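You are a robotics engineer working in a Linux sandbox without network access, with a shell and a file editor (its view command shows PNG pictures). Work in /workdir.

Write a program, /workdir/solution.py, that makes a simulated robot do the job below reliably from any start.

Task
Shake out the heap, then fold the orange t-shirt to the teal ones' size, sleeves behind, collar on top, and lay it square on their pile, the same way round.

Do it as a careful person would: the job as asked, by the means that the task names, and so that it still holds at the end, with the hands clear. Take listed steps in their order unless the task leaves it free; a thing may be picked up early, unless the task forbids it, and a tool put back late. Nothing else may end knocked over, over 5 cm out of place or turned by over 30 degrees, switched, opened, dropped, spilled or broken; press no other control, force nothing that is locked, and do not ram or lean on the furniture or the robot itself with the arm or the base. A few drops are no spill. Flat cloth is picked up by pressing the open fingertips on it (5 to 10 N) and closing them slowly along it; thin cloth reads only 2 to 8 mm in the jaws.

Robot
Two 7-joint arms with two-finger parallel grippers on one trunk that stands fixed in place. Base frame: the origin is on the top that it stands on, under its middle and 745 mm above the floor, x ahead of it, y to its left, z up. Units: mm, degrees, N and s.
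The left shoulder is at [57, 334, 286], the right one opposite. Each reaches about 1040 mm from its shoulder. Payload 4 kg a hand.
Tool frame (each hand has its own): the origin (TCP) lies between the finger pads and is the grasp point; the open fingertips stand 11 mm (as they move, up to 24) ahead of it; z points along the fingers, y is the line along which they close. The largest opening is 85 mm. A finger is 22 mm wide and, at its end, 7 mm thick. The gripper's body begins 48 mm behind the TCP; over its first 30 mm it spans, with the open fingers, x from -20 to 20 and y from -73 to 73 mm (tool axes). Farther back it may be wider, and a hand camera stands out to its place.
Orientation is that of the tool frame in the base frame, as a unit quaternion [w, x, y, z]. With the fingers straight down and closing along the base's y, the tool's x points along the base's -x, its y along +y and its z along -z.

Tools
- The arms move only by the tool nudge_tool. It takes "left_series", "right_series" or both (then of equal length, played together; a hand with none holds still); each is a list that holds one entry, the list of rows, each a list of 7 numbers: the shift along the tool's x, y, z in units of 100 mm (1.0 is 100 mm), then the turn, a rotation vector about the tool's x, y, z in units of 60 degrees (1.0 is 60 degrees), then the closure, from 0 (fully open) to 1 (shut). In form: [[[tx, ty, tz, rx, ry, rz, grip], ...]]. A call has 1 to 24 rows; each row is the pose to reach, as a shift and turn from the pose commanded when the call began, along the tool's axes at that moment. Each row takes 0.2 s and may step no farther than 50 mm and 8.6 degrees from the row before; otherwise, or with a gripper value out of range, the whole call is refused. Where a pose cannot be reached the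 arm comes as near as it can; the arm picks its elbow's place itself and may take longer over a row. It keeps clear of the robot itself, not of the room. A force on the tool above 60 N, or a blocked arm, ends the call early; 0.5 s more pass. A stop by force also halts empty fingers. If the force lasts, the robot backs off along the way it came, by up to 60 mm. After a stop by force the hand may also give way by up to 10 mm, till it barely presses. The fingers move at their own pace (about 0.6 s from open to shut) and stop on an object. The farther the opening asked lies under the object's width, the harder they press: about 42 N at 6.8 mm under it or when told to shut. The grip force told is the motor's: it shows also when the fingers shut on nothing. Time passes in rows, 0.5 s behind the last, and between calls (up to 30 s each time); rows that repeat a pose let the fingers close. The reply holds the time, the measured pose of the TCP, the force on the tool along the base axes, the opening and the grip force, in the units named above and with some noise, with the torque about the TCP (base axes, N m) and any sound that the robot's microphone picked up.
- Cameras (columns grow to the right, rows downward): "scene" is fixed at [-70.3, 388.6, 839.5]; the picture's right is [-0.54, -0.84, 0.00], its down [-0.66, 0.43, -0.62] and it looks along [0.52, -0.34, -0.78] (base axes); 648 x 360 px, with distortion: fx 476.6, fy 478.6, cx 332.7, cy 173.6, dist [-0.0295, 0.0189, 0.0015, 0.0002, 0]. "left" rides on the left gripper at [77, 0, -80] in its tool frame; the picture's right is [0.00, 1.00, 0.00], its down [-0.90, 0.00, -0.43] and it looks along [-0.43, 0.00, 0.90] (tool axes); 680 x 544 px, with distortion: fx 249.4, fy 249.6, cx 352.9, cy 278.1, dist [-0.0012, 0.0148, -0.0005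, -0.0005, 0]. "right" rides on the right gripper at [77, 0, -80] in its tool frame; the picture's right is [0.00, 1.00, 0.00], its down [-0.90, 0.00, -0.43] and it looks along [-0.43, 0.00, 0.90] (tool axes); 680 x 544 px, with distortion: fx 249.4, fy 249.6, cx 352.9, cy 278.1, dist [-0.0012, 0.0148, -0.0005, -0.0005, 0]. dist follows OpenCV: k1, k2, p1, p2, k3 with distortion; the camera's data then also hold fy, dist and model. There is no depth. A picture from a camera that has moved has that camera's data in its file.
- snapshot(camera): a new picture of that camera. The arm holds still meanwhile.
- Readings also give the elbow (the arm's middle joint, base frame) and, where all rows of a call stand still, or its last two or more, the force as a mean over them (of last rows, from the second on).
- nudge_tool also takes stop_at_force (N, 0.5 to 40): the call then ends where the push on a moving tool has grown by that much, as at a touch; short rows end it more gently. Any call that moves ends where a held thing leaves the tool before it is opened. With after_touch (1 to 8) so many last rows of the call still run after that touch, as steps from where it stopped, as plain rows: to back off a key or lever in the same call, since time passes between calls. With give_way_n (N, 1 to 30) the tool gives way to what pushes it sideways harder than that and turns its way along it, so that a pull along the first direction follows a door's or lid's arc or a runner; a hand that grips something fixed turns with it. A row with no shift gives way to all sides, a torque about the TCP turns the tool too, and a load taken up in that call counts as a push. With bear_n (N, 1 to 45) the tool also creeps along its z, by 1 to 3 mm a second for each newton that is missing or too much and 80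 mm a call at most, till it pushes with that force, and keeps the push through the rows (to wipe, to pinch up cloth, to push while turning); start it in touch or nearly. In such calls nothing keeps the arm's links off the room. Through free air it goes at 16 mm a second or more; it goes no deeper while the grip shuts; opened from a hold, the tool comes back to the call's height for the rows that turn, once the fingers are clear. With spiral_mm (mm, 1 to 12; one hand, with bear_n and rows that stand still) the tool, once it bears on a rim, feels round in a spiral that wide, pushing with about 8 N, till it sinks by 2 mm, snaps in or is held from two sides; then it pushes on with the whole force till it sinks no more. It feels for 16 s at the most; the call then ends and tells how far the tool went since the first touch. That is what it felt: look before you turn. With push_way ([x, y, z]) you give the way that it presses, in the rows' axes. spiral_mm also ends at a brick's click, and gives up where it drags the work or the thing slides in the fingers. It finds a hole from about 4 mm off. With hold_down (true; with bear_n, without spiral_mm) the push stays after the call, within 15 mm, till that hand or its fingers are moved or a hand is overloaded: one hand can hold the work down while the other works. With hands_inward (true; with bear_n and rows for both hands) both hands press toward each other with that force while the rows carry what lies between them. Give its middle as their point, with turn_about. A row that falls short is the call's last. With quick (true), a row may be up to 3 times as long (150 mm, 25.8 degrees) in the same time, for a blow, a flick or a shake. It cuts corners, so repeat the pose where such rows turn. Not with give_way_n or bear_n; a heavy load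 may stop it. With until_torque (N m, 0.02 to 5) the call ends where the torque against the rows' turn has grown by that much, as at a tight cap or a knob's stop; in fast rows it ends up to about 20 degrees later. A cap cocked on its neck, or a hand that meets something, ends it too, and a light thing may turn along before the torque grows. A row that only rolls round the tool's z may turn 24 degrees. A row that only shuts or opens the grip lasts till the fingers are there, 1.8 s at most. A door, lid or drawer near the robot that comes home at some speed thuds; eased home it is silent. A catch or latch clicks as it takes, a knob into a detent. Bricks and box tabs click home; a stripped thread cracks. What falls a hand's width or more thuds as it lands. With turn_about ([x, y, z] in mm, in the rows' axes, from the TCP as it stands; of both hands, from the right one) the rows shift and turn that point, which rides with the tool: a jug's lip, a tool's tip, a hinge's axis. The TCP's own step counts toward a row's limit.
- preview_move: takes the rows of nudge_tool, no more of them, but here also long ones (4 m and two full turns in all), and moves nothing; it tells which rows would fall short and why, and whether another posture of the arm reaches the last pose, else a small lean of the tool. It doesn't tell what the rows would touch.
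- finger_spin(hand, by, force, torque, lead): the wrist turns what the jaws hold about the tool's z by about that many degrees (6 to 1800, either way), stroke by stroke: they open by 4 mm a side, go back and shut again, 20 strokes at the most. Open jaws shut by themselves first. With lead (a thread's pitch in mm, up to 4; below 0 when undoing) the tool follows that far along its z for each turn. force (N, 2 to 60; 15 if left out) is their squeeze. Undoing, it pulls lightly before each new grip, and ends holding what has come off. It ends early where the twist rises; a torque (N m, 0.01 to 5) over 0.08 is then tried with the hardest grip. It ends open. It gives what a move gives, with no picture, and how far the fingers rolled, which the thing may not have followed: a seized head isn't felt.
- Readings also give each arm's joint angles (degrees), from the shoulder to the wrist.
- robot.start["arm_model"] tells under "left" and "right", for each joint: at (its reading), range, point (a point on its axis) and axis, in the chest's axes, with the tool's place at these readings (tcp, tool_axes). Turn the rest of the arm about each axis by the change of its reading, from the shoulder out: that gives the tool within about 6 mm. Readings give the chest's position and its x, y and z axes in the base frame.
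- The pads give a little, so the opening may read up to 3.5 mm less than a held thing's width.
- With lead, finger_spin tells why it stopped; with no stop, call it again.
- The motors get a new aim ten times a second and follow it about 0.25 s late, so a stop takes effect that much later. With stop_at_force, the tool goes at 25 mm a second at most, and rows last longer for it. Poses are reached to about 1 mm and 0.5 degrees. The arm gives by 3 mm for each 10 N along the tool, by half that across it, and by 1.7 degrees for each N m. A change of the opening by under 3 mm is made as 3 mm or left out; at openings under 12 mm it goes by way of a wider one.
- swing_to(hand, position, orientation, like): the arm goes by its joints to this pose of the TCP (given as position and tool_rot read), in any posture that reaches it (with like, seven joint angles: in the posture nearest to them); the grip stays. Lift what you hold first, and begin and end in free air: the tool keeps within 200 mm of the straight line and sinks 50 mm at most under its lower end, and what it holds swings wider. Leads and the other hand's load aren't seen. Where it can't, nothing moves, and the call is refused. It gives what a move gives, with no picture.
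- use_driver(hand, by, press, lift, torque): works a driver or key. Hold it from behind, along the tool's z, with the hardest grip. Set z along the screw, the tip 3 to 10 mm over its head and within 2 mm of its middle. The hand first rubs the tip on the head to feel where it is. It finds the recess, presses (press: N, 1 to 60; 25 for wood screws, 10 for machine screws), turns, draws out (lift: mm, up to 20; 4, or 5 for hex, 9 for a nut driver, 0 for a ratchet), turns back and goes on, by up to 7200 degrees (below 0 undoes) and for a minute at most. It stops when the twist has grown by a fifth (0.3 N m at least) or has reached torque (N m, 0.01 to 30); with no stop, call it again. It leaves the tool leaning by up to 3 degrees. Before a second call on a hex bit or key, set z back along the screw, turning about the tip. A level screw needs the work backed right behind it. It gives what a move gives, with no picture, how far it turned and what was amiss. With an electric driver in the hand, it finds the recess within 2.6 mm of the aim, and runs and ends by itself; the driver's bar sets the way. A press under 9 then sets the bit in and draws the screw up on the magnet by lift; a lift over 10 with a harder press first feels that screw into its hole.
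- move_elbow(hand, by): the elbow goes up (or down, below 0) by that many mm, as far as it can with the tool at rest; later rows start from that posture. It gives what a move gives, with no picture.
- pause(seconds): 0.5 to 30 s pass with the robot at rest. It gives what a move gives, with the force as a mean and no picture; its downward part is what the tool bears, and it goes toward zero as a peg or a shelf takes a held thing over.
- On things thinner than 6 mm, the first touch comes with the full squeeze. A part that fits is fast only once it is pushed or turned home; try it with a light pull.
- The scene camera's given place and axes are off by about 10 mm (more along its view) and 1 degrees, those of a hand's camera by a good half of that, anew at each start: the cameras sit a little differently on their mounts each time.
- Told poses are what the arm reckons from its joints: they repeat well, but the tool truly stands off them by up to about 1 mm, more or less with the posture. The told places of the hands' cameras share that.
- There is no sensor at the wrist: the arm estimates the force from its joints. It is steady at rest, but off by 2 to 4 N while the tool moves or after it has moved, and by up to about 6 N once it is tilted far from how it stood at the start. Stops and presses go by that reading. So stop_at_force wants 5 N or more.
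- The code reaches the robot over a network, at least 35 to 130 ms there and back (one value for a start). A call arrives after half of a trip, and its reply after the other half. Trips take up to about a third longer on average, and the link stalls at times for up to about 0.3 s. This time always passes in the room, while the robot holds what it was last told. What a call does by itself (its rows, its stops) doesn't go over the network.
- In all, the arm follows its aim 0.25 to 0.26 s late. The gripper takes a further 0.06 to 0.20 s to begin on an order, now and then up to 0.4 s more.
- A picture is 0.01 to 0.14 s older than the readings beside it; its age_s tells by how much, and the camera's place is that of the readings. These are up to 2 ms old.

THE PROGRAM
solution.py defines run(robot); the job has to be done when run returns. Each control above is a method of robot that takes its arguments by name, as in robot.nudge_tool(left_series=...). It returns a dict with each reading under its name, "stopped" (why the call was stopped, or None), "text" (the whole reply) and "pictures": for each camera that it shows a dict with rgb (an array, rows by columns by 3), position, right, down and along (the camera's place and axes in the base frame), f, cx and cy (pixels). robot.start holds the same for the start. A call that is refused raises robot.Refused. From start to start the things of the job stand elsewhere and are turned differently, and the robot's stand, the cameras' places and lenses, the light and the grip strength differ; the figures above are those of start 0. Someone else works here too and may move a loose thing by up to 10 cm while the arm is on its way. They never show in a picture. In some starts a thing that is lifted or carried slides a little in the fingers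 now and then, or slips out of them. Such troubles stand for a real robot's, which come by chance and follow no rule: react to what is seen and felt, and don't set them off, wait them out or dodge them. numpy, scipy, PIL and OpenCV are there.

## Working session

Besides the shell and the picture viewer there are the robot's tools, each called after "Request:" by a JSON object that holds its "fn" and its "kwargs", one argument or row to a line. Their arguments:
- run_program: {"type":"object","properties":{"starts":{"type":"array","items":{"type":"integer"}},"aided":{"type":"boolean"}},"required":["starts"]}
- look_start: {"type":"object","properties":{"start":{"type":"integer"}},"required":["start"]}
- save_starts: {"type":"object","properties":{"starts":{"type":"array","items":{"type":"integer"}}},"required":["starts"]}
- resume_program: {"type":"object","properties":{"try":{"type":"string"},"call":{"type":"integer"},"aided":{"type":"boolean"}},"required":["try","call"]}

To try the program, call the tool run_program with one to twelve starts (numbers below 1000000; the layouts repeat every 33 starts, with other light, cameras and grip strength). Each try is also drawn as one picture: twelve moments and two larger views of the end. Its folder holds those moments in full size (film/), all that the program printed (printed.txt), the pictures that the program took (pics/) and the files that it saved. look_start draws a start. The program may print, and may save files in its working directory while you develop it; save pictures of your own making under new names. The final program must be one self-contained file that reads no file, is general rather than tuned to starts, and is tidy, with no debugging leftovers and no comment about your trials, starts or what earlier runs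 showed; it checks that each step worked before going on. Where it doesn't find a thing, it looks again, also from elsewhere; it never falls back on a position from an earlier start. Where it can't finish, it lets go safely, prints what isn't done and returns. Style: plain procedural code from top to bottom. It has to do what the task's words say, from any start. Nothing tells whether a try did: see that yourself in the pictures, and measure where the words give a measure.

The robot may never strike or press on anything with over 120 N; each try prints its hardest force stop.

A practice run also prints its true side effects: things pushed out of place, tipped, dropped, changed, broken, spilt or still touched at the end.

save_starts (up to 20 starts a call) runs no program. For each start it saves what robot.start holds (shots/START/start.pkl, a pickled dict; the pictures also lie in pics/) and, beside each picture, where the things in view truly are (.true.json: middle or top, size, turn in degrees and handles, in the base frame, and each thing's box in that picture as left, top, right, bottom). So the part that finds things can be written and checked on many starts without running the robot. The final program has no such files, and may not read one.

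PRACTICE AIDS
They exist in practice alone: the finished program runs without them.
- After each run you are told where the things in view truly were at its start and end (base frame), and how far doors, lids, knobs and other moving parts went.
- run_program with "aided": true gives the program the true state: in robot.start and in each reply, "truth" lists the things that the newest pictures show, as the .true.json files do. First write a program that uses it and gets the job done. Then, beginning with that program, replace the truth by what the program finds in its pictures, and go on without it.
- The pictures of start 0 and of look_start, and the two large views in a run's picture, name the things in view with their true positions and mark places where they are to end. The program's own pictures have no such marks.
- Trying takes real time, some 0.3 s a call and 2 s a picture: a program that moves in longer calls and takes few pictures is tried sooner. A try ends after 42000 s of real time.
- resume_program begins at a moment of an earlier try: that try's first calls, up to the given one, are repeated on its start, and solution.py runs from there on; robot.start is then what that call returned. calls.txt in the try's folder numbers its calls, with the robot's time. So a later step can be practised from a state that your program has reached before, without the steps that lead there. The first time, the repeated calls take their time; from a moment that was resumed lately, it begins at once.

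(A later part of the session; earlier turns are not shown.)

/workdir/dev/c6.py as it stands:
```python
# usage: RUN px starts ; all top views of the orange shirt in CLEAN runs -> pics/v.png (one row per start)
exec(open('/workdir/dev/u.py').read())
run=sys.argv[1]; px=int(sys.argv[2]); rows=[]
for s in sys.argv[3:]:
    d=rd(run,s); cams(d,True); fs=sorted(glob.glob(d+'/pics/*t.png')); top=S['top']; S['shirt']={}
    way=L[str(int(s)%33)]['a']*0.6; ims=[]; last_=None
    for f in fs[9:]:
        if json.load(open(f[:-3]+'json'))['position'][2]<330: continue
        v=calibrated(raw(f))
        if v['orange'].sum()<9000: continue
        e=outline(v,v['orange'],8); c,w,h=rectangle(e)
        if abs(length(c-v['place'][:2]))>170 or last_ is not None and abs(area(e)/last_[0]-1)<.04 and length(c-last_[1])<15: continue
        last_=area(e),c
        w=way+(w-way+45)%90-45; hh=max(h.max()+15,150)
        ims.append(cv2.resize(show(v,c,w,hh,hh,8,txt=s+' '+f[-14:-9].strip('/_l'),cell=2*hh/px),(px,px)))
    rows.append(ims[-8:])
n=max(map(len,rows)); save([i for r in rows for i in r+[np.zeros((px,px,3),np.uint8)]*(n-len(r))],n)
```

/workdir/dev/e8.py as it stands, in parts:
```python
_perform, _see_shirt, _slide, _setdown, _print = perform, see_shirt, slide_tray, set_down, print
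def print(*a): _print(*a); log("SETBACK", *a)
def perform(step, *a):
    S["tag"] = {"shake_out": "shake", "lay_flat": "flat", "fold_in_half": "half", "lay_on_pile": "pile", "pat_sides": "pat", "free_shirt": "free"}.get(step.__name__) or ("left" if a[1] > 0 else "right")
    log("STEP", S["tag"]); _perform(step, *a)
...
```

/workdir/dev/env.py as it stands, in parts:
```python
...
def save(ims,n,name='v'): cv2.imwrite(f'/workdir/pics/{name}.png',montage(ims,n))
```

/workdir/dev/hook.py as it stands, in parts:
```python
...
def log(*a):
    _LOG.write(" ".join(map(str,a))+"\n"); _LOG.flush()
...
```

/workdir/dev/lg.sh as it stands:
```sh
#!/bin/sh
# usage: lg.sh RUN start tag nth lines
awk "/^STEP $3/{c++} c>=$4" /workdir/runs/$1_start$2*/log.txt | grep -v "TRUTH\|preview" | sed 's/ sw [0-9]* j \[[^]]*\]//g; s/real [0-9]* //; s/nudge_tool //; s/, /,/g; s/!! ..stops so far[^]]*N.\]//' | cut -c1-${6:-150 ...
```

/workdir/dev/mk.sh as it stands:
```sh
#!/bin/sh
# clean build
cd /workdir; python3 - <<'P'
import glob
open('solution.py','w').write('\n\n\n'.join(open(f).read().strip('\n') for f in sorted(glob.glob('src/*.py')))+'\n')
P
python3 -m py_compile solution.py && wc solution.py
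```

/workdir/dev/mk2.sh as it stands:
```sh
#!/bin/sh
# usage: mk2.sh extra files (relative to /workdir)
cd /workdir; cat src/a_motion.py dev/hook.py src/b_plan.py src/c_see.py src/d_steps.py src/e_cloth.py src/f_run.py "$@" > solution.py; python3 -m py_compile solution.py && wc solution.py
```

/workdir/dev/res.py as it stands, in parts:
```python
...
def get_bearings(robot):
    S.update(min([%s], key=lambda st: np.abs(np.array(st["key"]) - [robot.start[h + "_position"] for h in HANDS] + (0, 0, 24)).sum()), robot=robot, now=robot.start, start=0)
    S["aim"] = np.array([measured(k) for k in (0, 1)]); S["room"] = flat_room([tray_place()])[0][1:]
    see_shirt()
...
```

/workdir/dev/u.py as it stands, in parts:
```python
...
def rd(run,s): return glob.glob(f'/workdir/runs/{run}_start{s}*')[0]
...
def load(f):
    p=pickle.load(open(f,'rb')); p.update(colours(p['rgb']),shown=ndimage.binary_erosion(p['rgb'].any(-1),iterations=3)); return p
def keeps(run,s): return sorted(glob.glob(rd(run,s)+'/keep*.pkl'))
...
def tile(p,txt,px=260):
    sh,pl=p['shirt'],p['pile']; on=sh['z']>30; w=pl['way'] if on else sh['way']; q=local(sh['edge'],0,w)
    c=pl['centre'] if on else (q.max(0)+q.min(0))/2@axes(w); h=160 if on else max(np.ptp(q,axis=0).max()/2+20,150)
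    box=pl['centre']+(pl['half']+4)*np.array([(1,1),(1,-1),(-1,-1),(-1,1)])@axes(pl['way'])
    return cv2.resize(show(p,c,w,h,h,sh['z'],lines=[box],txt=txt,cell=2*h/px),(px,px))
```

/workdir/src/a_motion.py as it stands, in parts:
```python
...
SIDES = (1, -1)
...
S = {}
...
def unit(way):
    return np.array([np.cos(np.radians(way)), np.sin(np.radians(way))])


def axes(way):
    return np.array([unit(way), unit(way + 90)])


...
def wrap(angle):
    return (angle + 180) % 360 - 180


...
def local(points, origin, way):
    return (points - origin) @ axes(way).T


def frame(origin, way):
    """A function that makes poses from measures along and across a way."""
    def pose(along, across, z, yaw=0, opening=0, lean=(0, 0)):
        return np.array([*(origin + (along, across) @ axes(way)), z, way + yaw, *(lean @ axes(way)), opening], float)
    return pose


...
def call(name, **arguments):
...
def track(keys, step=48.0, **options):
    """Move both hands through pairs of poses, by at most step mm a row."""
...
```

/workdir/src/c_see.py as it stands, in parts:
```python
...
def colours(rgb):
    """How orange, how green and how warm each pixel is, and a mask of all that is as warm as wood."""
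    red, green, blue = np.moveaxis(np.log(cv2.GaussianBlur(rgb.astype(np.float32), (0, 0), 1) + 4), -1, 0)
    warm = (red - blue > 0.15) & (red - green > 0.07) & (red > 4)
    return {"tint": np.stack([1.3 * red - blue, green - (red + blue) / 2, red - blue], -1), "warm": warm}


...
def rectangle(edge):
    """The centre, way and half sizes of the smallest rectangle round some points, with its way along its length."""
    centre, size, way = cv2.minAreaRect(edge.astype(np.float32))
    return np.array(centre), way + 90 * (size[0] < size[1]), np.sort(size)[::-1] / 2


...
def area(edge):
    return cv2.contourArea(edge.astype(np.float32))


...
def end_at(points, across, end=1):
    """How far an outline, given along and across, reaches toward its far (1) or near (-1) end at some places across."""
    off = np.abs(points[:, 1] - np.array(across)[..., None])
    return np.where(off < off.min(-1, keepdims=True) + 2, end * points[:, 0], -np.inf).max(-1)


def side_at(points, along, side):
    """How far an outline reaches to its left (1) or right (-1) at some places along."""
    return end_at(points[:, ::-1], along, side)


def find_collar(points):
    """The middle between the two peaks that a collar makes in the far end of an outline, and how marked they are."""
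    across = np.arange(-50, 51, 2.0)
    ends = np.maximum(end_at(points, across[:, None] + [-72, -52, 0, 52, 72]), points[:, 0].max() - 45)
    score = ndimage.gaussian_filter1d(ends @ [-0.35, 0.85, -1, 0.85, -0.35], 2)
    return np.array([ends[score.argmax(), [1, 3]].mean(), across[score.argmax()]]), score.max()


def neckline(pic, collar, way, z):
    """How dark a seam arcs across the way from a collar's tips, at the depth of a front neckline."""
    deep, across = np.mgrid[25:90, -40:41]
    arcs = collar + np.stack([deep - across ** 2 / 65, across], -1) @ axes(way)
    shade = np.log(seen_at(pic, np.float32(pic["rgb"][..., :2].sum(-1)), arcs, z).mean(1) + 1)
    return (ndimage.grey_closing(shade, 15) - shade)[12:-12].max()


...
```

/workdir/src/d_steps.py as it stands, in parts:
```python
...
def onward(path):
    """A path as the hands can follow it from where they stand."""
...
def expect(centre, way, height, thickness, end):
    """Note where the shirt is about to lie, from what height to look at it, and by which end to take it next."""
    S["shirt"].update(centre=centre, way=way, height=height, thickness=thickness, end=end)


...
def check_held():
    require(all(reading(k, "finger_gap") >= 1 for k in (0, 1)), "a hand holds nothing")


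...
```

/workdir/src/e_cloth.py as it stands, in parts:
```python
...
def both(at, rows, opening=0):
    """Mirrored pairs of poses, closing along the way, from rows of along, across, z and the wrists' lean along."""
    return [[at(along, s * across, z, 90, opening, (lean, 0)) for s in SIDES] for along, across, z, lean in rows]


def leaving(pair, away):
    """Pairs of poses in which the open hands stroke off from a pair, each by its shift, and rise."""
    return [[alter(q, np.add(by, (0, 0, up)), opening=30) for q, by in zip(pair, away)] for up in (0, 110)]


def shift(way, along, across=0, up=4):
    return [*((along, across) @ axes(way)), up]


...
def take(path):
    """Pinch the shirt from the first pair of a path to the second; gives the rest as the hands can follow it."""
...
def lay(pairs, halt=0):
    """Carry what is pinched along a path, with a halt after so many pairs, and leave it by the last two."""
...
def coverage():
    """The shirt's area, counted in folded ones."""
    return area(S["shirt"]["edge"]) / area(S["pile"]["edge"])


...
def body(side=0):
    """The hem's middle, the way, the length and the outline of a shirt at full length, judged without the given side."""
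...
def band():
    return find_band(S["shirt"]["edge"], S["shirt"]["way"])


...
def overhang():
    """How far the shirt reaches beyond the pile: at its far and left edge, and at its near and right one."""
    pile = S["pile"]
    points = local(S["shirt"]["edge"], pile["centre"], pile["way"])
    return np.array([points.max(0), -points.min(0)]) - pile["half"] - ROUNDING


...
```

```bash
cd /workdir && cat > dev/g3.py <<'E'
# usage: RUNS... [-n N] ; table of stage measures sorted by collar offset, and picture of the extremes
exec(open('/workdir/dev/u.py').read())
runs=[a for a in sys.argv[1:] if a[0]!='-']; R=[]
for f in sorted(glob.glob('/workdir/dev/stages/*.pkl')):
    if f.split('/')[-1][:3] not in runs: continue
    o=pickle.load(open(f,'rb'))
    if 'pile' not in o: continue
    r=dict(name=f[-7:-4],o=o)
    def use(t): S['shirt']=o[t]['shirt']; S['pile']=o[t]['pile']; return o[t]['shirt']['edge']
    e=use('flat'); hem,way,tall,p=body()
    r['slv']=[p[p[:,0]>200,1].max(),-p[p[:,0]>200,1].min()]
    r['chest']=[side_at(p,205,s) for s in SIDES]; r['sh']=[side_at(p,tall-60,s) for s in SIDES]; r['cov']=coverage()
    e=use('right'); c,w,t,h=band(); r['strip']=find_collar(local(e,c,w))[0][1]; r['sw']=h.sum(0)[[0,4,8]]; r['sway']=w
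    q=local(e,c,w); r['hem']=np.diff(end_at(q,[60,-60],-1))[0]
    e=use('half'); c2,w2,t2,h2=band(); q=local(e,c2,w2); r['hang']=wrap(w2-w); r['fold']=np.diff(end_at(q,[60,-60],-1))[0]; r['hw']=h2.sum(0)[[0,4,8]]; r['hl']=t2
    e=use('pile'); pl=S['pile']; c3,w3,t3,h3=band(); q=local(e,pl['centre'],pl['way'])
    r['col']=-find_collar(local(e,pl['centre'],pl['way']+180))[0][1]; r['ang']=wrap(w3-pl['way']); r['pw']=h3.sum(0)[[8,4,0]]; r['pl']=t3; r['over']=overhang().T.ravel(); r['pfold']=np.diff(end_at(q,[60,-60],1))[0]
    r['turn']=wrap(pl['way']-w2)
    R.append(r)
R.sort(key=lambda r:r['col']); I=lambda v:' '.join('%3.0f'%x for x in np.ravel(v))
print('name col ang| sleeve  chest   shoulder| strip hem widths| half ang fold len widths| turn pfold len widths over')
for r in R: print(r['name'],I([r['col'],r['ang']]),'|',I(r['slv']),I(r['chest']),I(r['sh']),'|',I([r['strip'],r['hem']]),I(r['sw']),'|',I([r['hang'],r['fold'],r['hl']]),I(r['hw']),'|',I([r['turn'],r['pfold'],r['pl']]),I(r['pw']),I(r['over']))
y=np.array([r['col'] for r in R])
for n,f in dict(slv=lambda r:r['slv'][0]-r['slv'][1],chest=lambda r:r['chest'][0]-r['chest'][1],sh=lambda r:r['sh'][0]-r['sh'][1],strip=lambda r:r['strip'],hem=lambda r:r['hem'],hang=lambda r:r['hang'],fold=lambda r:r['fold'],turn=lambda r:r['turn'],pfold=lambda r:r['pfold'],ang=lambda r:r['ang']).items():
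    x=np.array([f(r) for r in R],float); print(n,'%.2f'%np.corrcoef(x,y)[0,1],end='; ')
print('mean %.1f sd %.1f'%(y.mean(),y.std()))
px=200; ims=[]; pick=R[:5]+R[-4:]
for t in ('flat','right','half','pile'):
    for r in pick:
        p=r['o'][t]; ims.append(tile(p,r['name']+' %.0f'%r['col'],px))
save(ims,len(pick))
E
python3 dev/g3.py 024 029 030
```

```text
name col ang| sleeve  chest   shoulder| strip hem widths| half ang fold len widths| turn pfold len widths over
356 -30  -1 | 189 199 146 156 126 162 | -18   9 158 167 165 |  -3  -5 219 177 177 169 |  24   3 246 176 198 170  -2  17  12  11
330 -24   4 | 216 224 162 161 154 152 | -10   1 172 162 160 |  -1  -2 218 171 175 172 |  10   3 231 167 193 182   5   1   4  14
349 -22   1 | 230 228 158 156 157 143 | -16   4 172 180 165 |   1   0 211 185 180 172 |  22   4 230 181 195 185   7  -6   8  12
302 -20   9 | 211 221 156 158 162 151 |   0  -3 166 162 142 |   2   2 218 167 168 165 | -25  10 220 162 179 152  -4   1  -7   6
312 -18   0 | 211 201 157 153 164 166 | -10  12 172 160 143 |   1  -1 210 172 171 173 | -26  -5 226 170 186 161   1  -3   6  -8
352 -18   7 | 200 201 161 155 133 160 | -12  -0 170 160 154 |   0  -6 210 176 178 177 | -32  15 224 166 175 151   4   2  -7  -5
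351 -14   2 | 208 216 160 160 142 167 |  -6   8 176 170 165 |  -1  -1 213 173 172 174 |  16   2 228 172 187 185  -3   1   1  10
357 -14   2 | 222 213 160 149 145 119 |   0   2 160 165 161 |  -0  -8 213 172 178 164 |  -6  12 235 172 173 161  -2   9  -9   3
319 -12   5 | 245 189 167 153 176 165 | -14   1 173 169 149 |  -1  -2 217 180 177 164 | -22  10 225 167 182 180  -1   1  -4   9
370 -12   4 | 192 221 159 160 143 154 |   6  -1 168 167 160 |  -2  -7 214 182 185 188 |  -4   5 236 185 200 177  -1   1   6  12
315 -10  -0 | 223 223 159 159 171 159 |  -2   7 161 160 134 |   1  -2 215 172 172 174 |  34   8 224 166 179 169   1  -9   2  -0
307  -8   1 | 225 196 157 155 153 150 |  -8  -4 165 169 154 |   0  -4 214 182 178 174 |   6   6 236 179 188 183  -2   4  -6  12
309  -8  -0 | 234 184 158 156 154 134 |  -6  -8 169 171 152 |  -3  -5 221 180 181 178 |  19   8 232 173 189 184  -6   7  -2  14
366  -8   1 | 213 208 162 162 144 170 |  -6   0 175 164 159 |   2   2 217 171 179 177 |  -2   1 218 166 180 182 -11   0  -7   6
314  -6   3 | 211 196 162 149 178 165 |  -2  -5 159 161 147 |   1   0 223 166 171 170 |   8   7 240 177 197 168  -5  17   6   7
394  -6   0 | 218 190 159 152 152 129 | -16   6 182 184 159 |   3   6 218 189 185 184 |   4   3 228 182 194 186  -7   2  10   5
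328  -4   2 | 211 218 156 160 171 173 |  -4   1 168 162 159 |  -2  -4 215 168 170 172 |   9   5 230 167 178 168 -13  13  -6  -2
336  -4  -0 | 198 197 156 155 153 162 |   0   1 177 176 157 |  -1  -0 217 183 186 192 |  -6   2 242 180 191 173   0   9   8   5
343  -4   4 | 208 194 158 152 168 165 |  -8   4 171 169 151 |   0  -0 212 175 177 177 | -16   7 230 167 175 168  -2   2  -6   6
339  -2   1 | 229 198 151 155 147 141 |   0   0 168 167 162 |   0   6 216 173 175 179 |  20  -6 240 177 186 181  -5  12   1   4
360  -2   2 | 211 217 157 158 158 152 |  -2   1 171 178 162 |  -1  -1 214 181 178 172 |  -3   3 234 177 171 153   1   3  -3  -0
341  -0  -2 | 207 204 159 163 164 179 |  -6   1 169 174 158 |   0   2 209 176 172 171 |   1   1 233 173 179 167  -2   3   4  -4
344  -0   1 | 227 196 158 159 150 161 |   2  -6 167 172 167 |   2  -1 216 176 173 168 |  11   5 235 177 181 172  -0   6  -7   8
364  -0  -1 | 221 194 159 161 140 154 |  -6   1 175 170 160 |   1  -1 220 180 171 168 |   3   3 218 177 192 195 -11  -2   9   6
305   2   1 | 222 204 160 159 168 137 |  -2   1 154 168 172 |  -3  -6 216 169 171 169 |   4   6 232 173 174 172  -1   5  -9   3
391   2  -2 | 234 204 158 160 168 170 |   2   1 170 163 160 |  -1  -5 216 169 167 171 |  13   7 233 170 184 187  -9   8  10   6
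376   4  -0 | 223 205 155 162 137 125 |   4   0 174 177 169 |  -1   1 219 181 180 176 | -15   0 236 179 189 184  -1   6   4   5
387   4  -4 | 213 224 160 155 144 139 |   0   3 184 185 176 |  -1  -6 212 185 190 185 |  11   4 237 187 208 202  -1  -3  18  18
317   6   2 | 228 207 155 155 154 169 | -12   4 165 170 164 |  -2  -2 220 178 179 168 |  16   7 225 178 185 190  -6   1   4   2
346   6   2 | 219 199 153 156 132 136 |   4  -2 169 171 158 |  -1   0 217 176 178 177 |  12  -1 236 178 185 178  -3   8  -1   4
322  10  -0 | 225 194 160 155 151 171 |   6  -9 169 167 155 |   0  -2 216 171 172 172 | -16   2 221 171 177 164  -8   0  -6   2
334  10  -1 | 219 224 158 158 147 150 |  -6  -1 170 176 174 |   2  -2 216 180 178 170 | -19  -5 233 188 197 195  -0   3  10   8
331  16   1 | 217 194 157 158 141 137 |   0  -3 162 171 178 |  -2  -6 216 174 178 179 |  12   3 226 180 194 194  -8   5  11  12
365  26  -6 | 196 216 159 157 134 140 |   0  10 184 187 159 |   1   5 217 196 191 181 | -24   2 237 196 201 171   1   3  10   5
slv 0.17; chest -0.07; sh 0.05; strip 0.53; hem -0.18; hang 0.06; fold 0.17; turn -0.11; pfold -0.31; ang -0.57; mean -4.7 sd 11.6
```

View /workdir/pics/v.png

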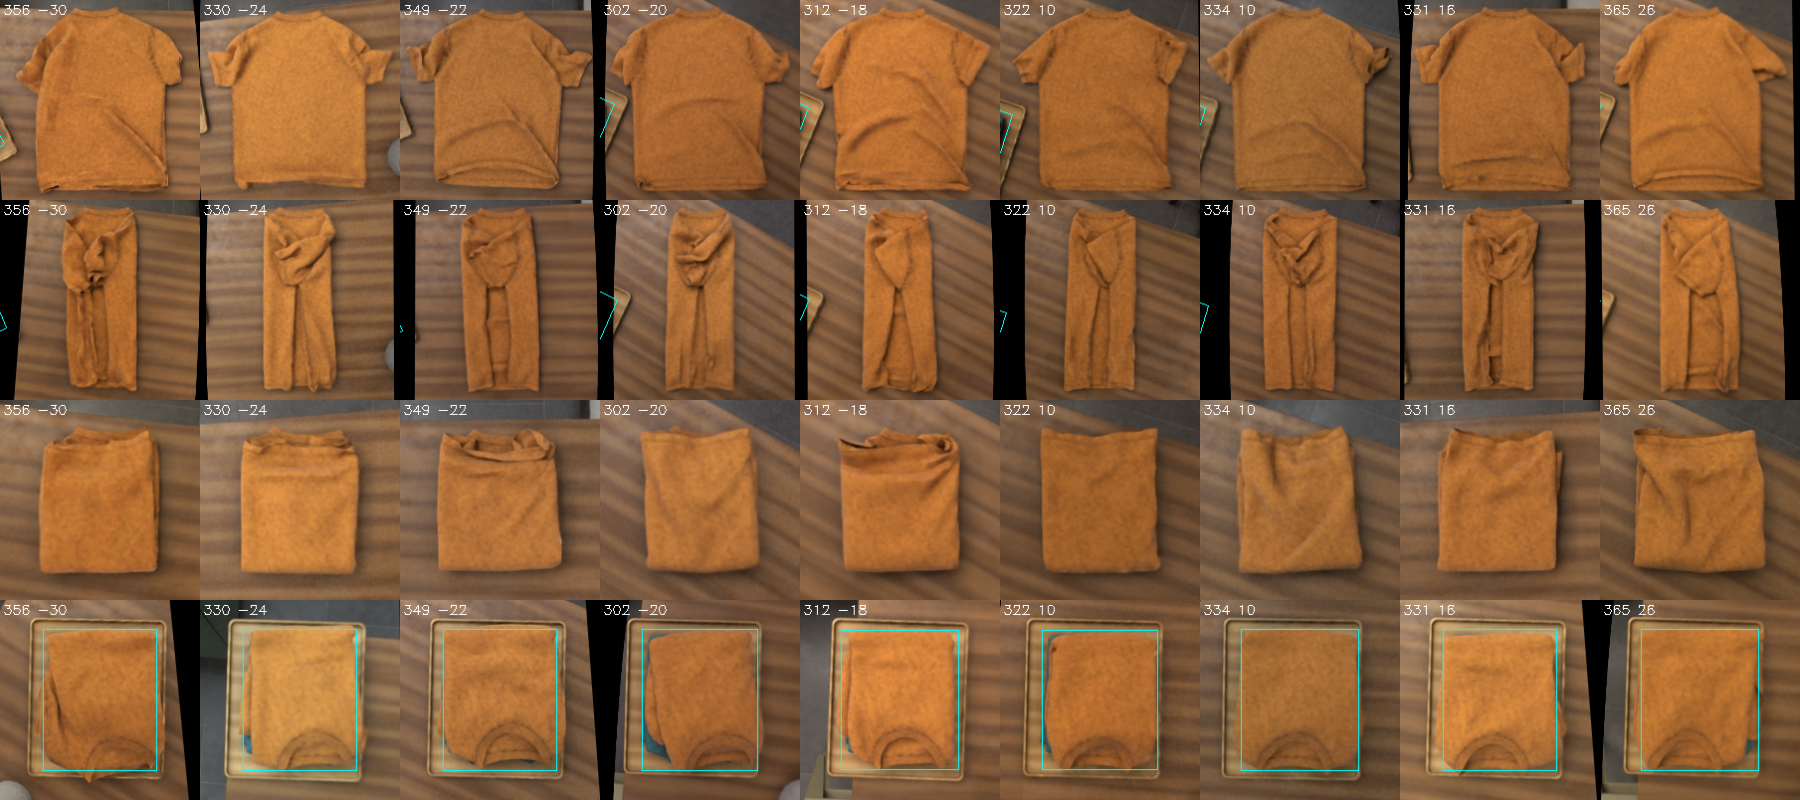

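```bash
cd /workdir && cat dev/x25.py dev/x27.py dev/w.py; sh dev/lg.sh 026 302 pile 1 14 | cut -c1-250
```

```text
def film(name):
    for cam in ("scene", "left", "right"):
        cv2.imwrite(f"x_{S.setdefault('nf', 0):02d}_{name}_{cam}.png", call("snapshot", camera=cam)["pictures"][cam]["rgb"][..., ::-1])
    S["nf"] += 1
def lay(pairs, halt=0):
    film("pinched")
    if halt:
        track(pairs[:halt - 1]); film("lifted")
        track(np.linspace(S["aim"], pairs[halt - 1], 4)[1:3]); film("over")
        track(pairs[halt - 1:halt]); film("halt")
        track(pairs[halt:halt + 2]); film("touch"); halt += 2
    else:
        track(pairs[:3]); film("top"); halt = 3
    track(pairs[halt:-2]); film("end")
    track([[alter(q, (0, 0, up), opening=gone[6]) for q, gone in zip(S["aim"], pairs[-2])] for up in (1.5, 3)]); film("open")
    track(pairs[-2:-1]); film("stroke")
    track(np.linspace(pairs[-2], pairs[-1], 4)[1:2]); film("rise")
    track(pairs[-1:])
def do_job(robot):
    get_bearings(robot)
    perform(fold_in_half if S["name"] == "297" else lay_on_pile, 0)
def collar_off():
    pile = S["pile"]
    return -find_collar(local(S["shirt"]["edge"], pile["centre"], pile["way"] + 180))[0][1]
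def roll_top(deeper, mode):
    pile = S["pile"]; at = frame(pile["centre"], pile["way"]); off = collar_off(); s = np.sign(off); top = pile["top"] + 9
    log("REP collar off", off)
    if mode == 0:
        out = side_at(local(S["shirt"]["edge"], pile["centre"], pile["way"]), -65, s) + 16
        poses = [at(-65, s * b, z, 90, 40) for b, z in ((out, top + 5), (out - 16 - abs(off), top + 5), (out - 16 - abs(off), 150))]
    else:
        poses = [at(-55, s * b, z, 90, 50) for b, z in ((abs(off) - 52, top + mode), (-70, top + mode), (-75, 150))]
    pairs = approach(alone(easiest([(k, poses, 0) for k in (0, 1)]), poses), (0, 180) if 0 else (0,))
    track(pairs[:1], 22); track(pairs[1:2], 8); track(pairs[2:])
    see_shirt(); log("REP collar off", collar_off())
def do_job(robot):
    get_bearings(robot)
    perform(lay_on_pile, 0)
    roll_top(0, 7)
    roll_top(0, 3)
# usage: RUN cols px start:idx|tag,... ; kept top views
exec(open('/workdir/dev/u.py').read())
ims=[]
for a in sys.argv[4:]:
    ss,ii=a.split(':')
    for s in ss.split(','):
      for i in ii.split(','):
        p=load(keeps(sys.argv[1],s)[int(i)]) if i.lstrip('-').isdigit() else last(sys.argv[1],s,i)
        if p: ims.append(tile(p,f'{s}:{i} '+p['tag'],int(sys.argv[3])))
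save(ims,int(sys.argv[2]))
STEP pile
5 t=251.4 | [436,230,364,255,5,-1] g 85.2 F [0,1,2] | [424,-87,327,247,0,-1] g 85.2 F [-2,1,0]
6 t=252.3 | [404,285,345,243,12,-1] g 85.2 F [0,1,3] | [445,-136,353,240,0,-1] g 85.2 F [-2,2,1]
7 t=253.5 | [355,339,329,230,18,0] g 85.2 F [2,1,1] | [465,-184,379,233,0,0] g 85.2 F [-1,1,0]
9 t=255.4 | [357,249,253,239,16,-2] g 73.5 F [0,2,0] | [416,-136,287,241,2,1] g 73.2 F [-1,2,1]
10 t=256.4 | [349,178,179,248,8,-1] g 61.5 F [0,0,2] | [363,-107,195,249,1,0] g 62.4 F [-1,2,1]
11 t=257.7 | [342,78,103,256,2,3] g 50.4 F [0,1,1] | [300,-54,103,257,-7,-12] g 50.1 F [-2,2,0]
15 t=261.9 | [341,74,8,257,1,7] g 6.9 F [-1,3,8] | [308,-46,6,246,-6,-16] g 7.2 F [0,2,5]
19 t=264.3 | [445,49,271,258,6,6] g 6.3 F [0,2,1] | [415,-75,271,250,-7,-15] g 7.2 F [-2,2,-1]
23 t=267.1 | [320,364,266,241,6,8] g 6.3 F [0,0,1] | [258,256,268,236,-2,-21] g 7.2 F [-1,2,1]
27 t=269.4 | [258,521,263,233,6,9] g 6.3 F [0,0,2] | [180,421,268,229,1,-24] g 6.9 F [-2,2,0]
31 t=271.7 | [348,448,191,233,12,3] g 6.3 F [-1,0,2] | [268,349,193,223,-3,-16] g 6.9 F [-1,2,-1]
35 t=273.8 | [453,362,61,233,26,-9] g 6.3 F [-1,0,2] | [372,265,63,223,1,-19] g 7.2 F [-2,2,3]
39 t=275.0 | [453,362,63,233,26,-9] g 30.3 F [0,0,0] | [372,265,65,223,1,-19] g 30.0 F [-1,0,0]
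```

```bash
cd /workdir && ls runs/026_start302 runs/026_start302/pics | head -70 | tr '\n' ' ' && python3 - <<'E'
import cv2,numpy as np,glob
d='runs/026_start302/'
rows=[]
for n in ('halt','end'):
    ims=[cv2.imread(glob.glob(d+f'x_*_{n}_{c}.png')[0]) for c in ('left','right','scene')]
    ims=[cv2.resize(i,(int(i.shape[1]*400/i.shape[0]),400)) for i in ims]
    rows.append(np.hstack(ims))
cv2.imwrite('pics/v.png',np.vstack(rows))
E
```

```text
runs/026_start302: calls.txt film film.png keep01.pkl keep02.pkl log.txt pics printed.txt solution.py x_00_pinched_left.png x_00_pinched_right.png x_00_pinched_scene.png x_01_lifted_left.png x_01_lifted_right.png x_01_lifted_scene.png x_02_over_left.png x_02_over_right.png x_02_over_scene.png x_03_halt_left.png x_03_halt_right.png x_03_halt_scene.png x_04_touch_left.png x_04_touch_right.png x_04_touch_scene.png x_05_end_left.png x_05_end_right.png x_05_end_scene.png x_06_open_left.png x_06_open_right.png x_06_open_scene.png x_07_stroke_left.png x_07_stroke_right.png x_07_stroke_scene.png x_08_rise_left.png x_08_rise_right.png x_08_rise_scene.png  runs/026_start302/pics: 176_right.json 176_right.png 180_right.json 180_right.png 185_left.json 185_left.png 190_left.json 190_left.png 191_right.json 191_right.png 193_scene.json 193_scene.png 194_left.json 194_left.png 195_right.json 195_right.png 197_scene.json 197_scene.png 198_left.json 198_left.png 199_right.json 199_right.png 201_scene.json 201_scene.png 202_left.json 202_left.png 203_right.json 203_right.png 205_scene.json 205_scene.png 206_left.json 
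```

View /workdir/pics/v.png

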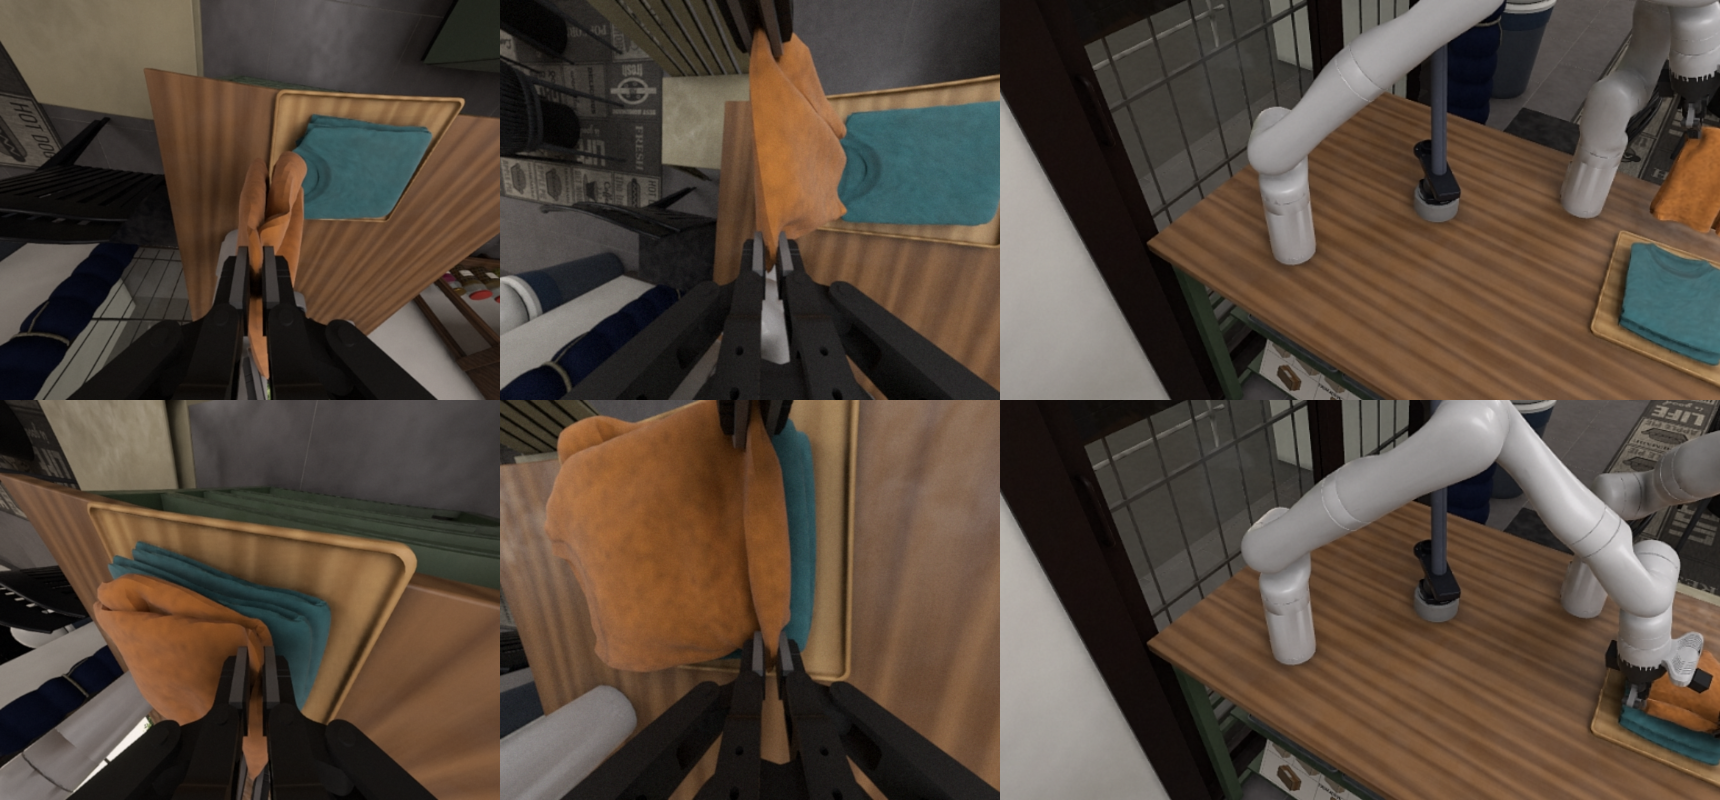

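```bash
cd /workdir && cat > dev/x32.py <<'E'
def film(name, cams=("scene",)):
    for cam in cams:
        cv2.imwrite(f"x_{S.setdefault('nf', 0):02d}_{name}_{cam}.png", call("snapshot", camera=cam)["pictures"][cam]["rgb"][..., ::-1])
    S["nf"] += 1
def unfold(deeper):
    (centre, way, _, _), air = band(), frame(np.array([420, 0]), S["room"][1] / 2)
    tips, middle = find_collar(local(S["shirt"]["edge"], centre, way + 180))[0]
    at, half = frame(centre - (tips, middle) @ axes(way), way), 56
    path = both(at, [(10 + deeper, half, 0, 0)], 40) + both(at, [(10 + deeper, half, 0, 0), (40, half, 140, 0), (110, half, 440, 0)])
    pairs = take(path + both(air, [(0, half, 450, 0)]))
    film("pinched", ("scene", "left", "right"))
    track(pairs)
    check_held()
    film("hung")
    low, high = onward(both(air, [(0, half, 400, 0), (0, half, 500, 0)]))
    track([high] + [low, low, high, high] * 3, 140)
    film("shaken")
    check_held()
    hem, way = S["room"]
    stroke = [(along, half, z, 0) for along, z in ((505, 445), (452, 417), (387, 373), (222, 190), (85, 42), (45, 6))]
    path = both(frame(hem, way), stroke)
    expect(hem + 214 * unit(way), way, 390, 5, 1)
    lay(onward(path + leaving(path[-1], [shift(way, -40, s * 5, -3) for s in SIDES])), 1)
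def do_job(robot):
    get_bearings(robot)
    perform(lay_on_pile, 0)
    S["tag"] = "unfold"; log("STEP unfold"); _perform(unfold, 0)
    perform(shake_out, 0)
    perform(lay_flat, 0)
E
python3 dev/res.py 024:302:7 && sh dev/mk2.sh dev/state.py dev/x32.py dev/e8.py
```

```text
024:302:7 half call 147
 1500 10993 88233 solution.py
```

Request:
{"fn": "resume_program", "kwargs": {
  "try": "024_start302",
  "call": 147
}}

```text
start 302: the program ran to its end; ended at 412 s after 103 calls; force stops 0; side effects: linen tray was pushed out of place; picture: runs/032_start302/film.png
truly, at the start (base frame, mm): orange t-shirt middle [133.0, -128.0, 31.0], its own corners (two of the hem, then the upper outer ends) [[160.0, -148.0, 8.0], [151.0, -123.0, 1.0], [172.0, -31.0, 1.0], [66.0, -206.0, 2.0]], the middle of its top edge [94.0, -101.0, 2.0], 21% lying open; folded teal t-shirt middle [434.0, 108.0, 36.0], turned 73.0 degrees; folded teal t-shirt middle [440.0, 118.0, 15.0], turned 70.0 degrees; linen tray middle [436.0, 113.0, 6.0], turned 72.0 degrees
truly, at the end (base frame, mm): orange t-shirt middle [337.0, 14.0, 5.0], its own corners (two of the hem, then the upper outer ends) [[80.0, -81.0, 13.0], [164.0, 216.0, 10.0], [458.0, 180.0, 9.0], [367.0, -204.0, 1.0]], the middle of its top edge [531.0, -33.0, 2.0], 94% lying open; folded teal t-shirt middle [347.0, 363.0, 36.0], turned 50.0 degrees; folded teal t-shirt middle [349.0, 368.0, 15.0], turned 48.0 degrees; linen tray middle [351.0, 366.0, 6.0], turned 49.0 degrees
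```

```bash
cd /workdir && sh dev/mk.sh && grep 'REP\|SETBACK\|CRASH' runs/032_start302/log.txt | cut -c1-220; ls runs/032_start302 | tr '\n' ' '; cat > dev/xv.py <<'E'
# usage: RUN start px [cols] ; film pictures x_*.png and kept views -> pics/v.png
exec(open('/workdir/dev/u.py').read())
d=rd(*sys.argv[1:3]); px=int(sys.argv[3]); n=int(sys.argv[4]) if len(sys.argv)>4 else 5
def sq(f):
    im=cv2.imread(f); h,w=im.shape[:2]; im=cv2.resize(im,(px,px*h//w)); out=np.zeros((px,px,3),np.uint8); out[:im.shape[0]]=im
    cv2.putText(out,f.split('/')[-1][2:-4],(3,px-5),0,0.45,(255,255,255),1); return out
ims=[sq(f) for f in sorted(glob.glob(d+'/x_*.png'))]
for f in keeps(*sys.argv[1:3])[1:]: p=load(f); ims.append(tile(p,p['tag'],px))
save(ims,n)
E
python3 dev/xv.py 032 302 380
```

```text
 1404  8921 65109 solution.py
REP half t 250 cov 0.94 tall 218 [167.0, 167.0, 168.0, 166.0, 165.0]
REP pile t 277 cov 0.97 tall 230 [151.0, 167.0, 175.0, 169.0, 164.0] beyond [[3.0, -2.0], [-6.0, 1.0]] 8.9 True True collar [111.0, -2.0]
REP unfold t 334 cov 2.56
REP shake t 371 cov 3.56 hem 304 edge -15
REP flat t 412 cov 3.84 tall 436 edge -10 [162.0, 161.0, 160.0, 196.0, 135.0] [162.0, 163.0, 163.0, 223.0, 122.0] hem [2.0, 1.0, -1.0]
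calls.txt film film.png keep01.pkl keep02.pkl keep03.pkl keep04.pkl keep05.pkl log.txt pics printed.txt solution.py x_00_pinched_left.png x_00_pinched_right.png x_00_pinched_scene.png x_01_hung_scene.png x_02_shaken_scene.png 
```

View /workdir/pics/v.png

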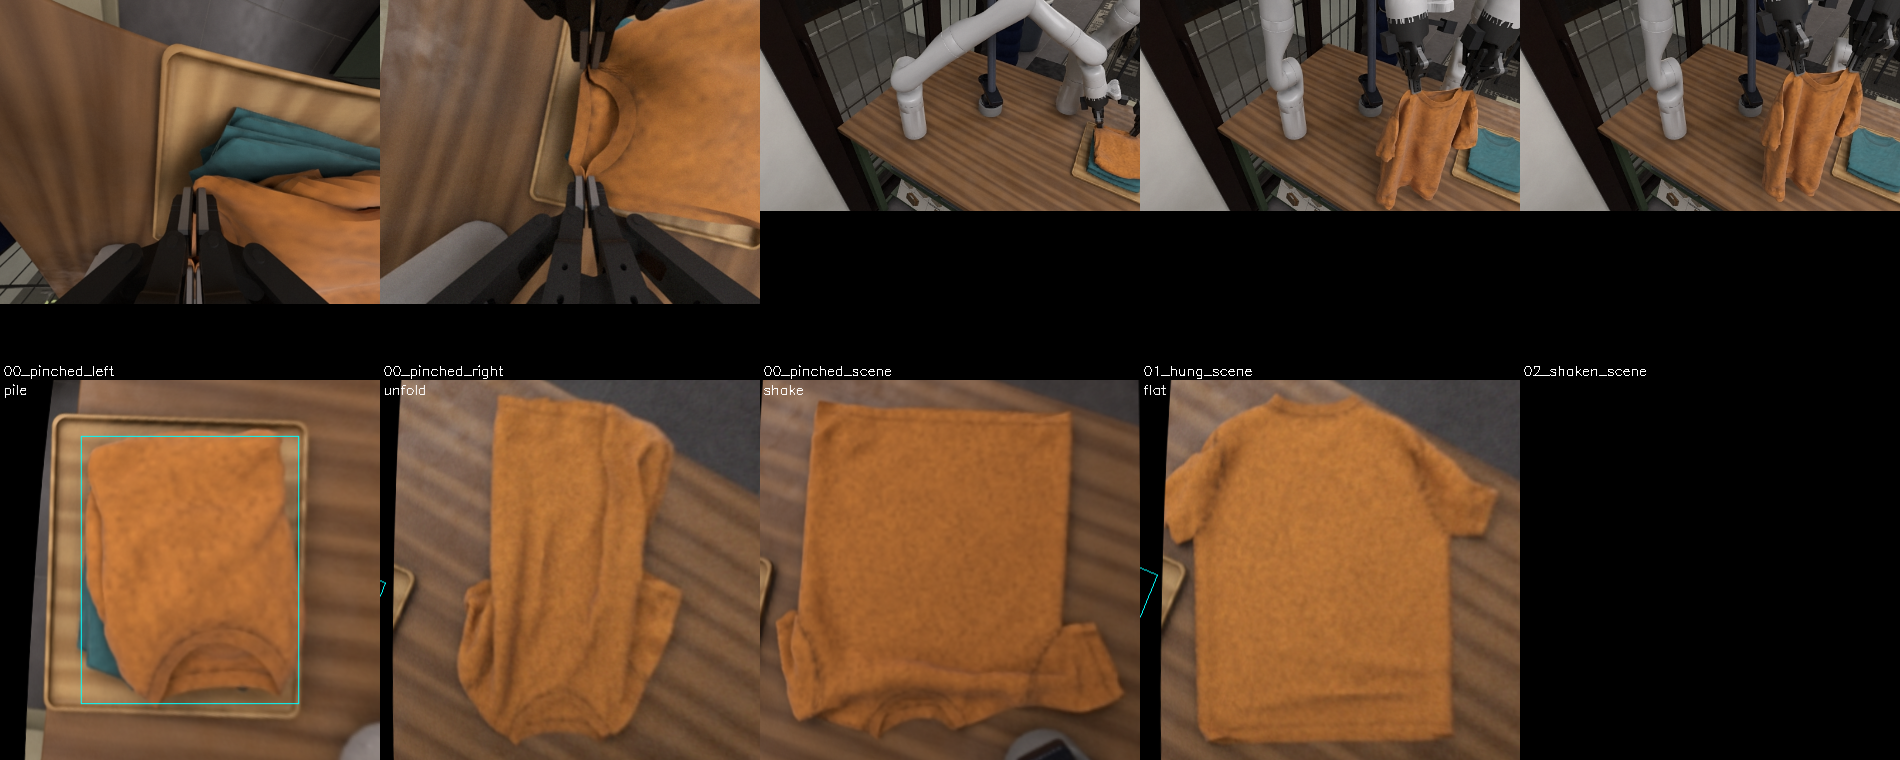

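```bash
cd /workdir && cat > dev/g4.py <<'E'
# usage: RUNS ; neatness measures of the end states
exec(open('/workdir/dev/u.py').read())
R=[]
for f in sorted(glob.glob('/workdir/dev/stages/*.pkl')):
    if f.split('/')[-1][:3] not in sys.argv[1:]: continue
    o=pickle.load(open(f,'rb'))
    if 'pile' not in o: continue
    p=o.get('last',o['pile']); p.update(colours(p['rgb'])); S['shirt']=sh=dict(p['shirt'],pic=p); S['pile']=pl=p['pile']; e=sh['edge']
    c,w,t,h=band(); q=local(e,c,w); al=np.linspace(-t/2+25,t/2-10,30)
    pr=np.array([side_at(q,al,s) for s in SIDES]); stick=pr.max(1)-np.median(pr,axis=1)
    rc,rw,rh=rectangle(e); col,clear=find_collar(local(e,c,w+180))
    seam=max(neckline(p,c-(col+(0,off))@axes(w),w,sh['z']) for off in range(-12,13,4))
    ov=overhang()
    R.append((f[-7:-4],p,stick.max()))
    print(f[-7:-4],'stick %2.0f %2.0f'%tuple(stick),'fill %.2f'%(area(e)/4/rh.prod()),'rect %.0fx%.0f'%tuple(2*rh),'size %3.0f %3.0f'%tuple(ov.sum(0)),'edge %2.0f'%np.abs(ov).max(),'ang %2.0f'%wrap(w-pl['way']),'collar %3.0f (%2.0f)'%(-col[1],clear),'seam %.3f'%seam)
print('teal fill %.2f'%(area(pl['edge'])/4/rectangle(pl['edge'])[2].prod()))
R.sort(key=lambda r:-r[2]); save([tile(p,n+' %.0f'%s,240) for n,p,s in R[:8]],8)
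E
python3 dev/g4.py 024 029 030
```

```text
302 stick  9  6 fill 0.86 rect 221x183 size  -2  -1 edge  7 ang  9 collar  -0 (25) seam 0.032
305 stick  4  5 fill 0.90 rect 232x182 size   3  -6 edge  9 ang  1 collar   8 (21) seam 0.140
307 stick  3  7 fill 0.89 rect 240x195 size   7   6 edge  8 ang  1 collar  -2 (17) seam 0.252
309 stick  4  6 fill 0.87 rect 241x196 size  12   9 edge 10 ang -1 collar  -4 (17) seam 0.076
312 stick  8  1 fill 0.88 rect 226x189 size  -2  -3 edge  8 ang  0 collar -22 (22) seam 0.182
314 stick 13  3 fill 0.86 rect 240x202 size  12  13 edge 17 ang  3 collar   4 (17) seam 0.098
315 stick  9  7 fill 0.85 rect 224x189 size  -8   2 edge  9 ang -0 collar -10 (20) seam 0.215
317 stick  4  6 fill 0.87 rect 224x193 size  -5   6 edge  6 ang  2 collar   6 (22) seam 0.065
319 stick 13  8 fill 0.85 rect 225x196 size   1   4 edge  9 ang  5 collar   2 (18) seam 0.138
322 stick  6  5 fill 0.88 rect 221x183 size  -8  -4 edge  8 ang -0 collar  12 (22) seam 0.101
328 stick  5  3 fill 0.88 rect 230x181 size  -0  -7 edge 13 ang  2 collar   2 (19) seam 0.077
330 stick 17  5 fill 0.85 rect 230x199 size   4  14 edge 10 ang  3 collar -12 (13) seam 0.100
331 stick  7  9 fill 0.86 rect 230x203 size   2  16 edge  9 ang  1 collar  14 (18) seam 0.101
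334 stick  5 10 fill 0.87 rect 233x208 size   2  18 edge 10 ang -1 collar   4 (18) seam 0.102
336 stick 13  3 fill 0.87 rect 242x200 size   9  13 edge  9 ang -0 collar  -4 (18) seam 0.077
339 stick  8  3 fill 0.88 rect 239x193 size   7   5 edge 12 ang  1 collar   2 (20) seam 0.117
341 stick  7  5 fill 0.87 rect 230x189 size   0   0 edge  4 ang -2 collar  -8 (19) seam 0.190
343 stick 10  6 fill 0.87 rect 229x188 size   1  -0 edge  6 ang  4 collar  10 (18) seam 0.074
344 stick  2  6 fill 0.90 rect 234x188 size   6   1 edge  8 ang  1 collar   6 (19) seam 0.123
346 stick  3  5 fill 0.90 rect 236x191 size   5   3 edge  8 ang  2 collar   8 (19) seam 0.160
349 stick 10  4 fill 0.87 rect 227x200 size   2  14 edge 10 ang  1 collar -16 (17) seam 0.164
351 stick 10  7 fill 0.86 rect 227x197 size  -1  10 edge 10 ang  2 collar  -4 (18) seam 0.165
352 stick  8 10 fill 0.85 rect 229x179 size   6 -11 edge  7 ang  7 collar  -6 (22) seam 0.180
356 stick 10  6 fill 0.84 rect 245x200 size  14  14 edge 17 ang -0 collar -26 ( 8) seam 0.107
357 stick  3  2 fill 0.91 rect 234x177 size   7  -7 edge  9 ang  2 collar  -2 (19) seam 0.073
360 stick  6  2 fill 0.86 rect 233x182 size   4  -3 edge  3 ang  2 collar   4 (21) seam 0.089
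364 stick  6  7 fill 0.88 rect 218x203 size -13  16 edge 11 ang -1 collar  -2 (13) seam 0.033
365 stick  5  5 fill 0.88 rect 235x204 size   6  15 edge 11 ang -6 collar   8 (22) seam 0.098
366 stick  5  4 fill 0.89 rect 217x186 size -11  -1 edge 11 ang  1 collar   2 (16) seam 0.087
370 stick 11  4 fill 0.87 rect 233x205 size   1  16 edge 12 ang  5 collar   6 (19) seam 0.096
376 stick  6  5 fill 0.89 rect 235x198 size   5   9 edge  6 ang -0 collar   6 (19) seam 0.065
387 stick  3 11 fill 0.88 rect 226x210 size  -4  21 edge 13 ang -3 collar  -2 (13) seam 0.105
391 stick 12 12 fill 0.84 rect 228x204 size  -2  16 edge 10 ang -2 collar  -4 (19) seam 0.084
394 stick  7  5 fill 0.87 rect 226x203 size  -4  15 edge 10 ang  0 collar  -8 (22) seam 0.086
teal fill 0.92
```

View /workdir/pics/v.png

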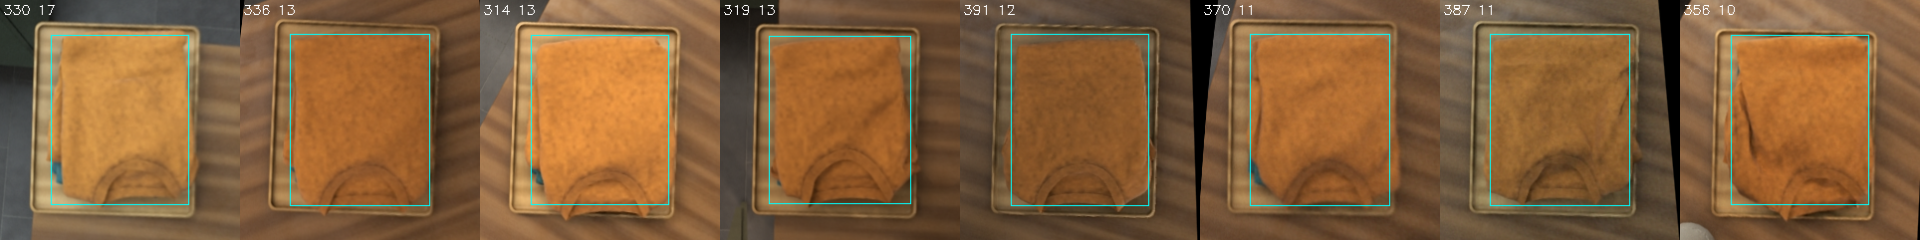

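```bash
cd /workdir && python3 - <<'E'
import cv2,numpy as np,glob,json
d='runs/030_start365/'
fs=sorted(glob.glob(d+'pics/*t.png'))[-6:]
ims=[]
for f in fs:
    im=cv2.imread(f)[:400,90:610]; cv2.putText(im,f[-13:-4]+str(json.load(open(f[:-3]+'json'))['position']),(3,14),0,0.45,(255,255,255),1); ims.append(im)
cv2.imwrite('pics/v.png',np.vstack([np.hstack(ims[:3]),np.hstack(ims[3:])]))
E
```

```text
(no output)
```

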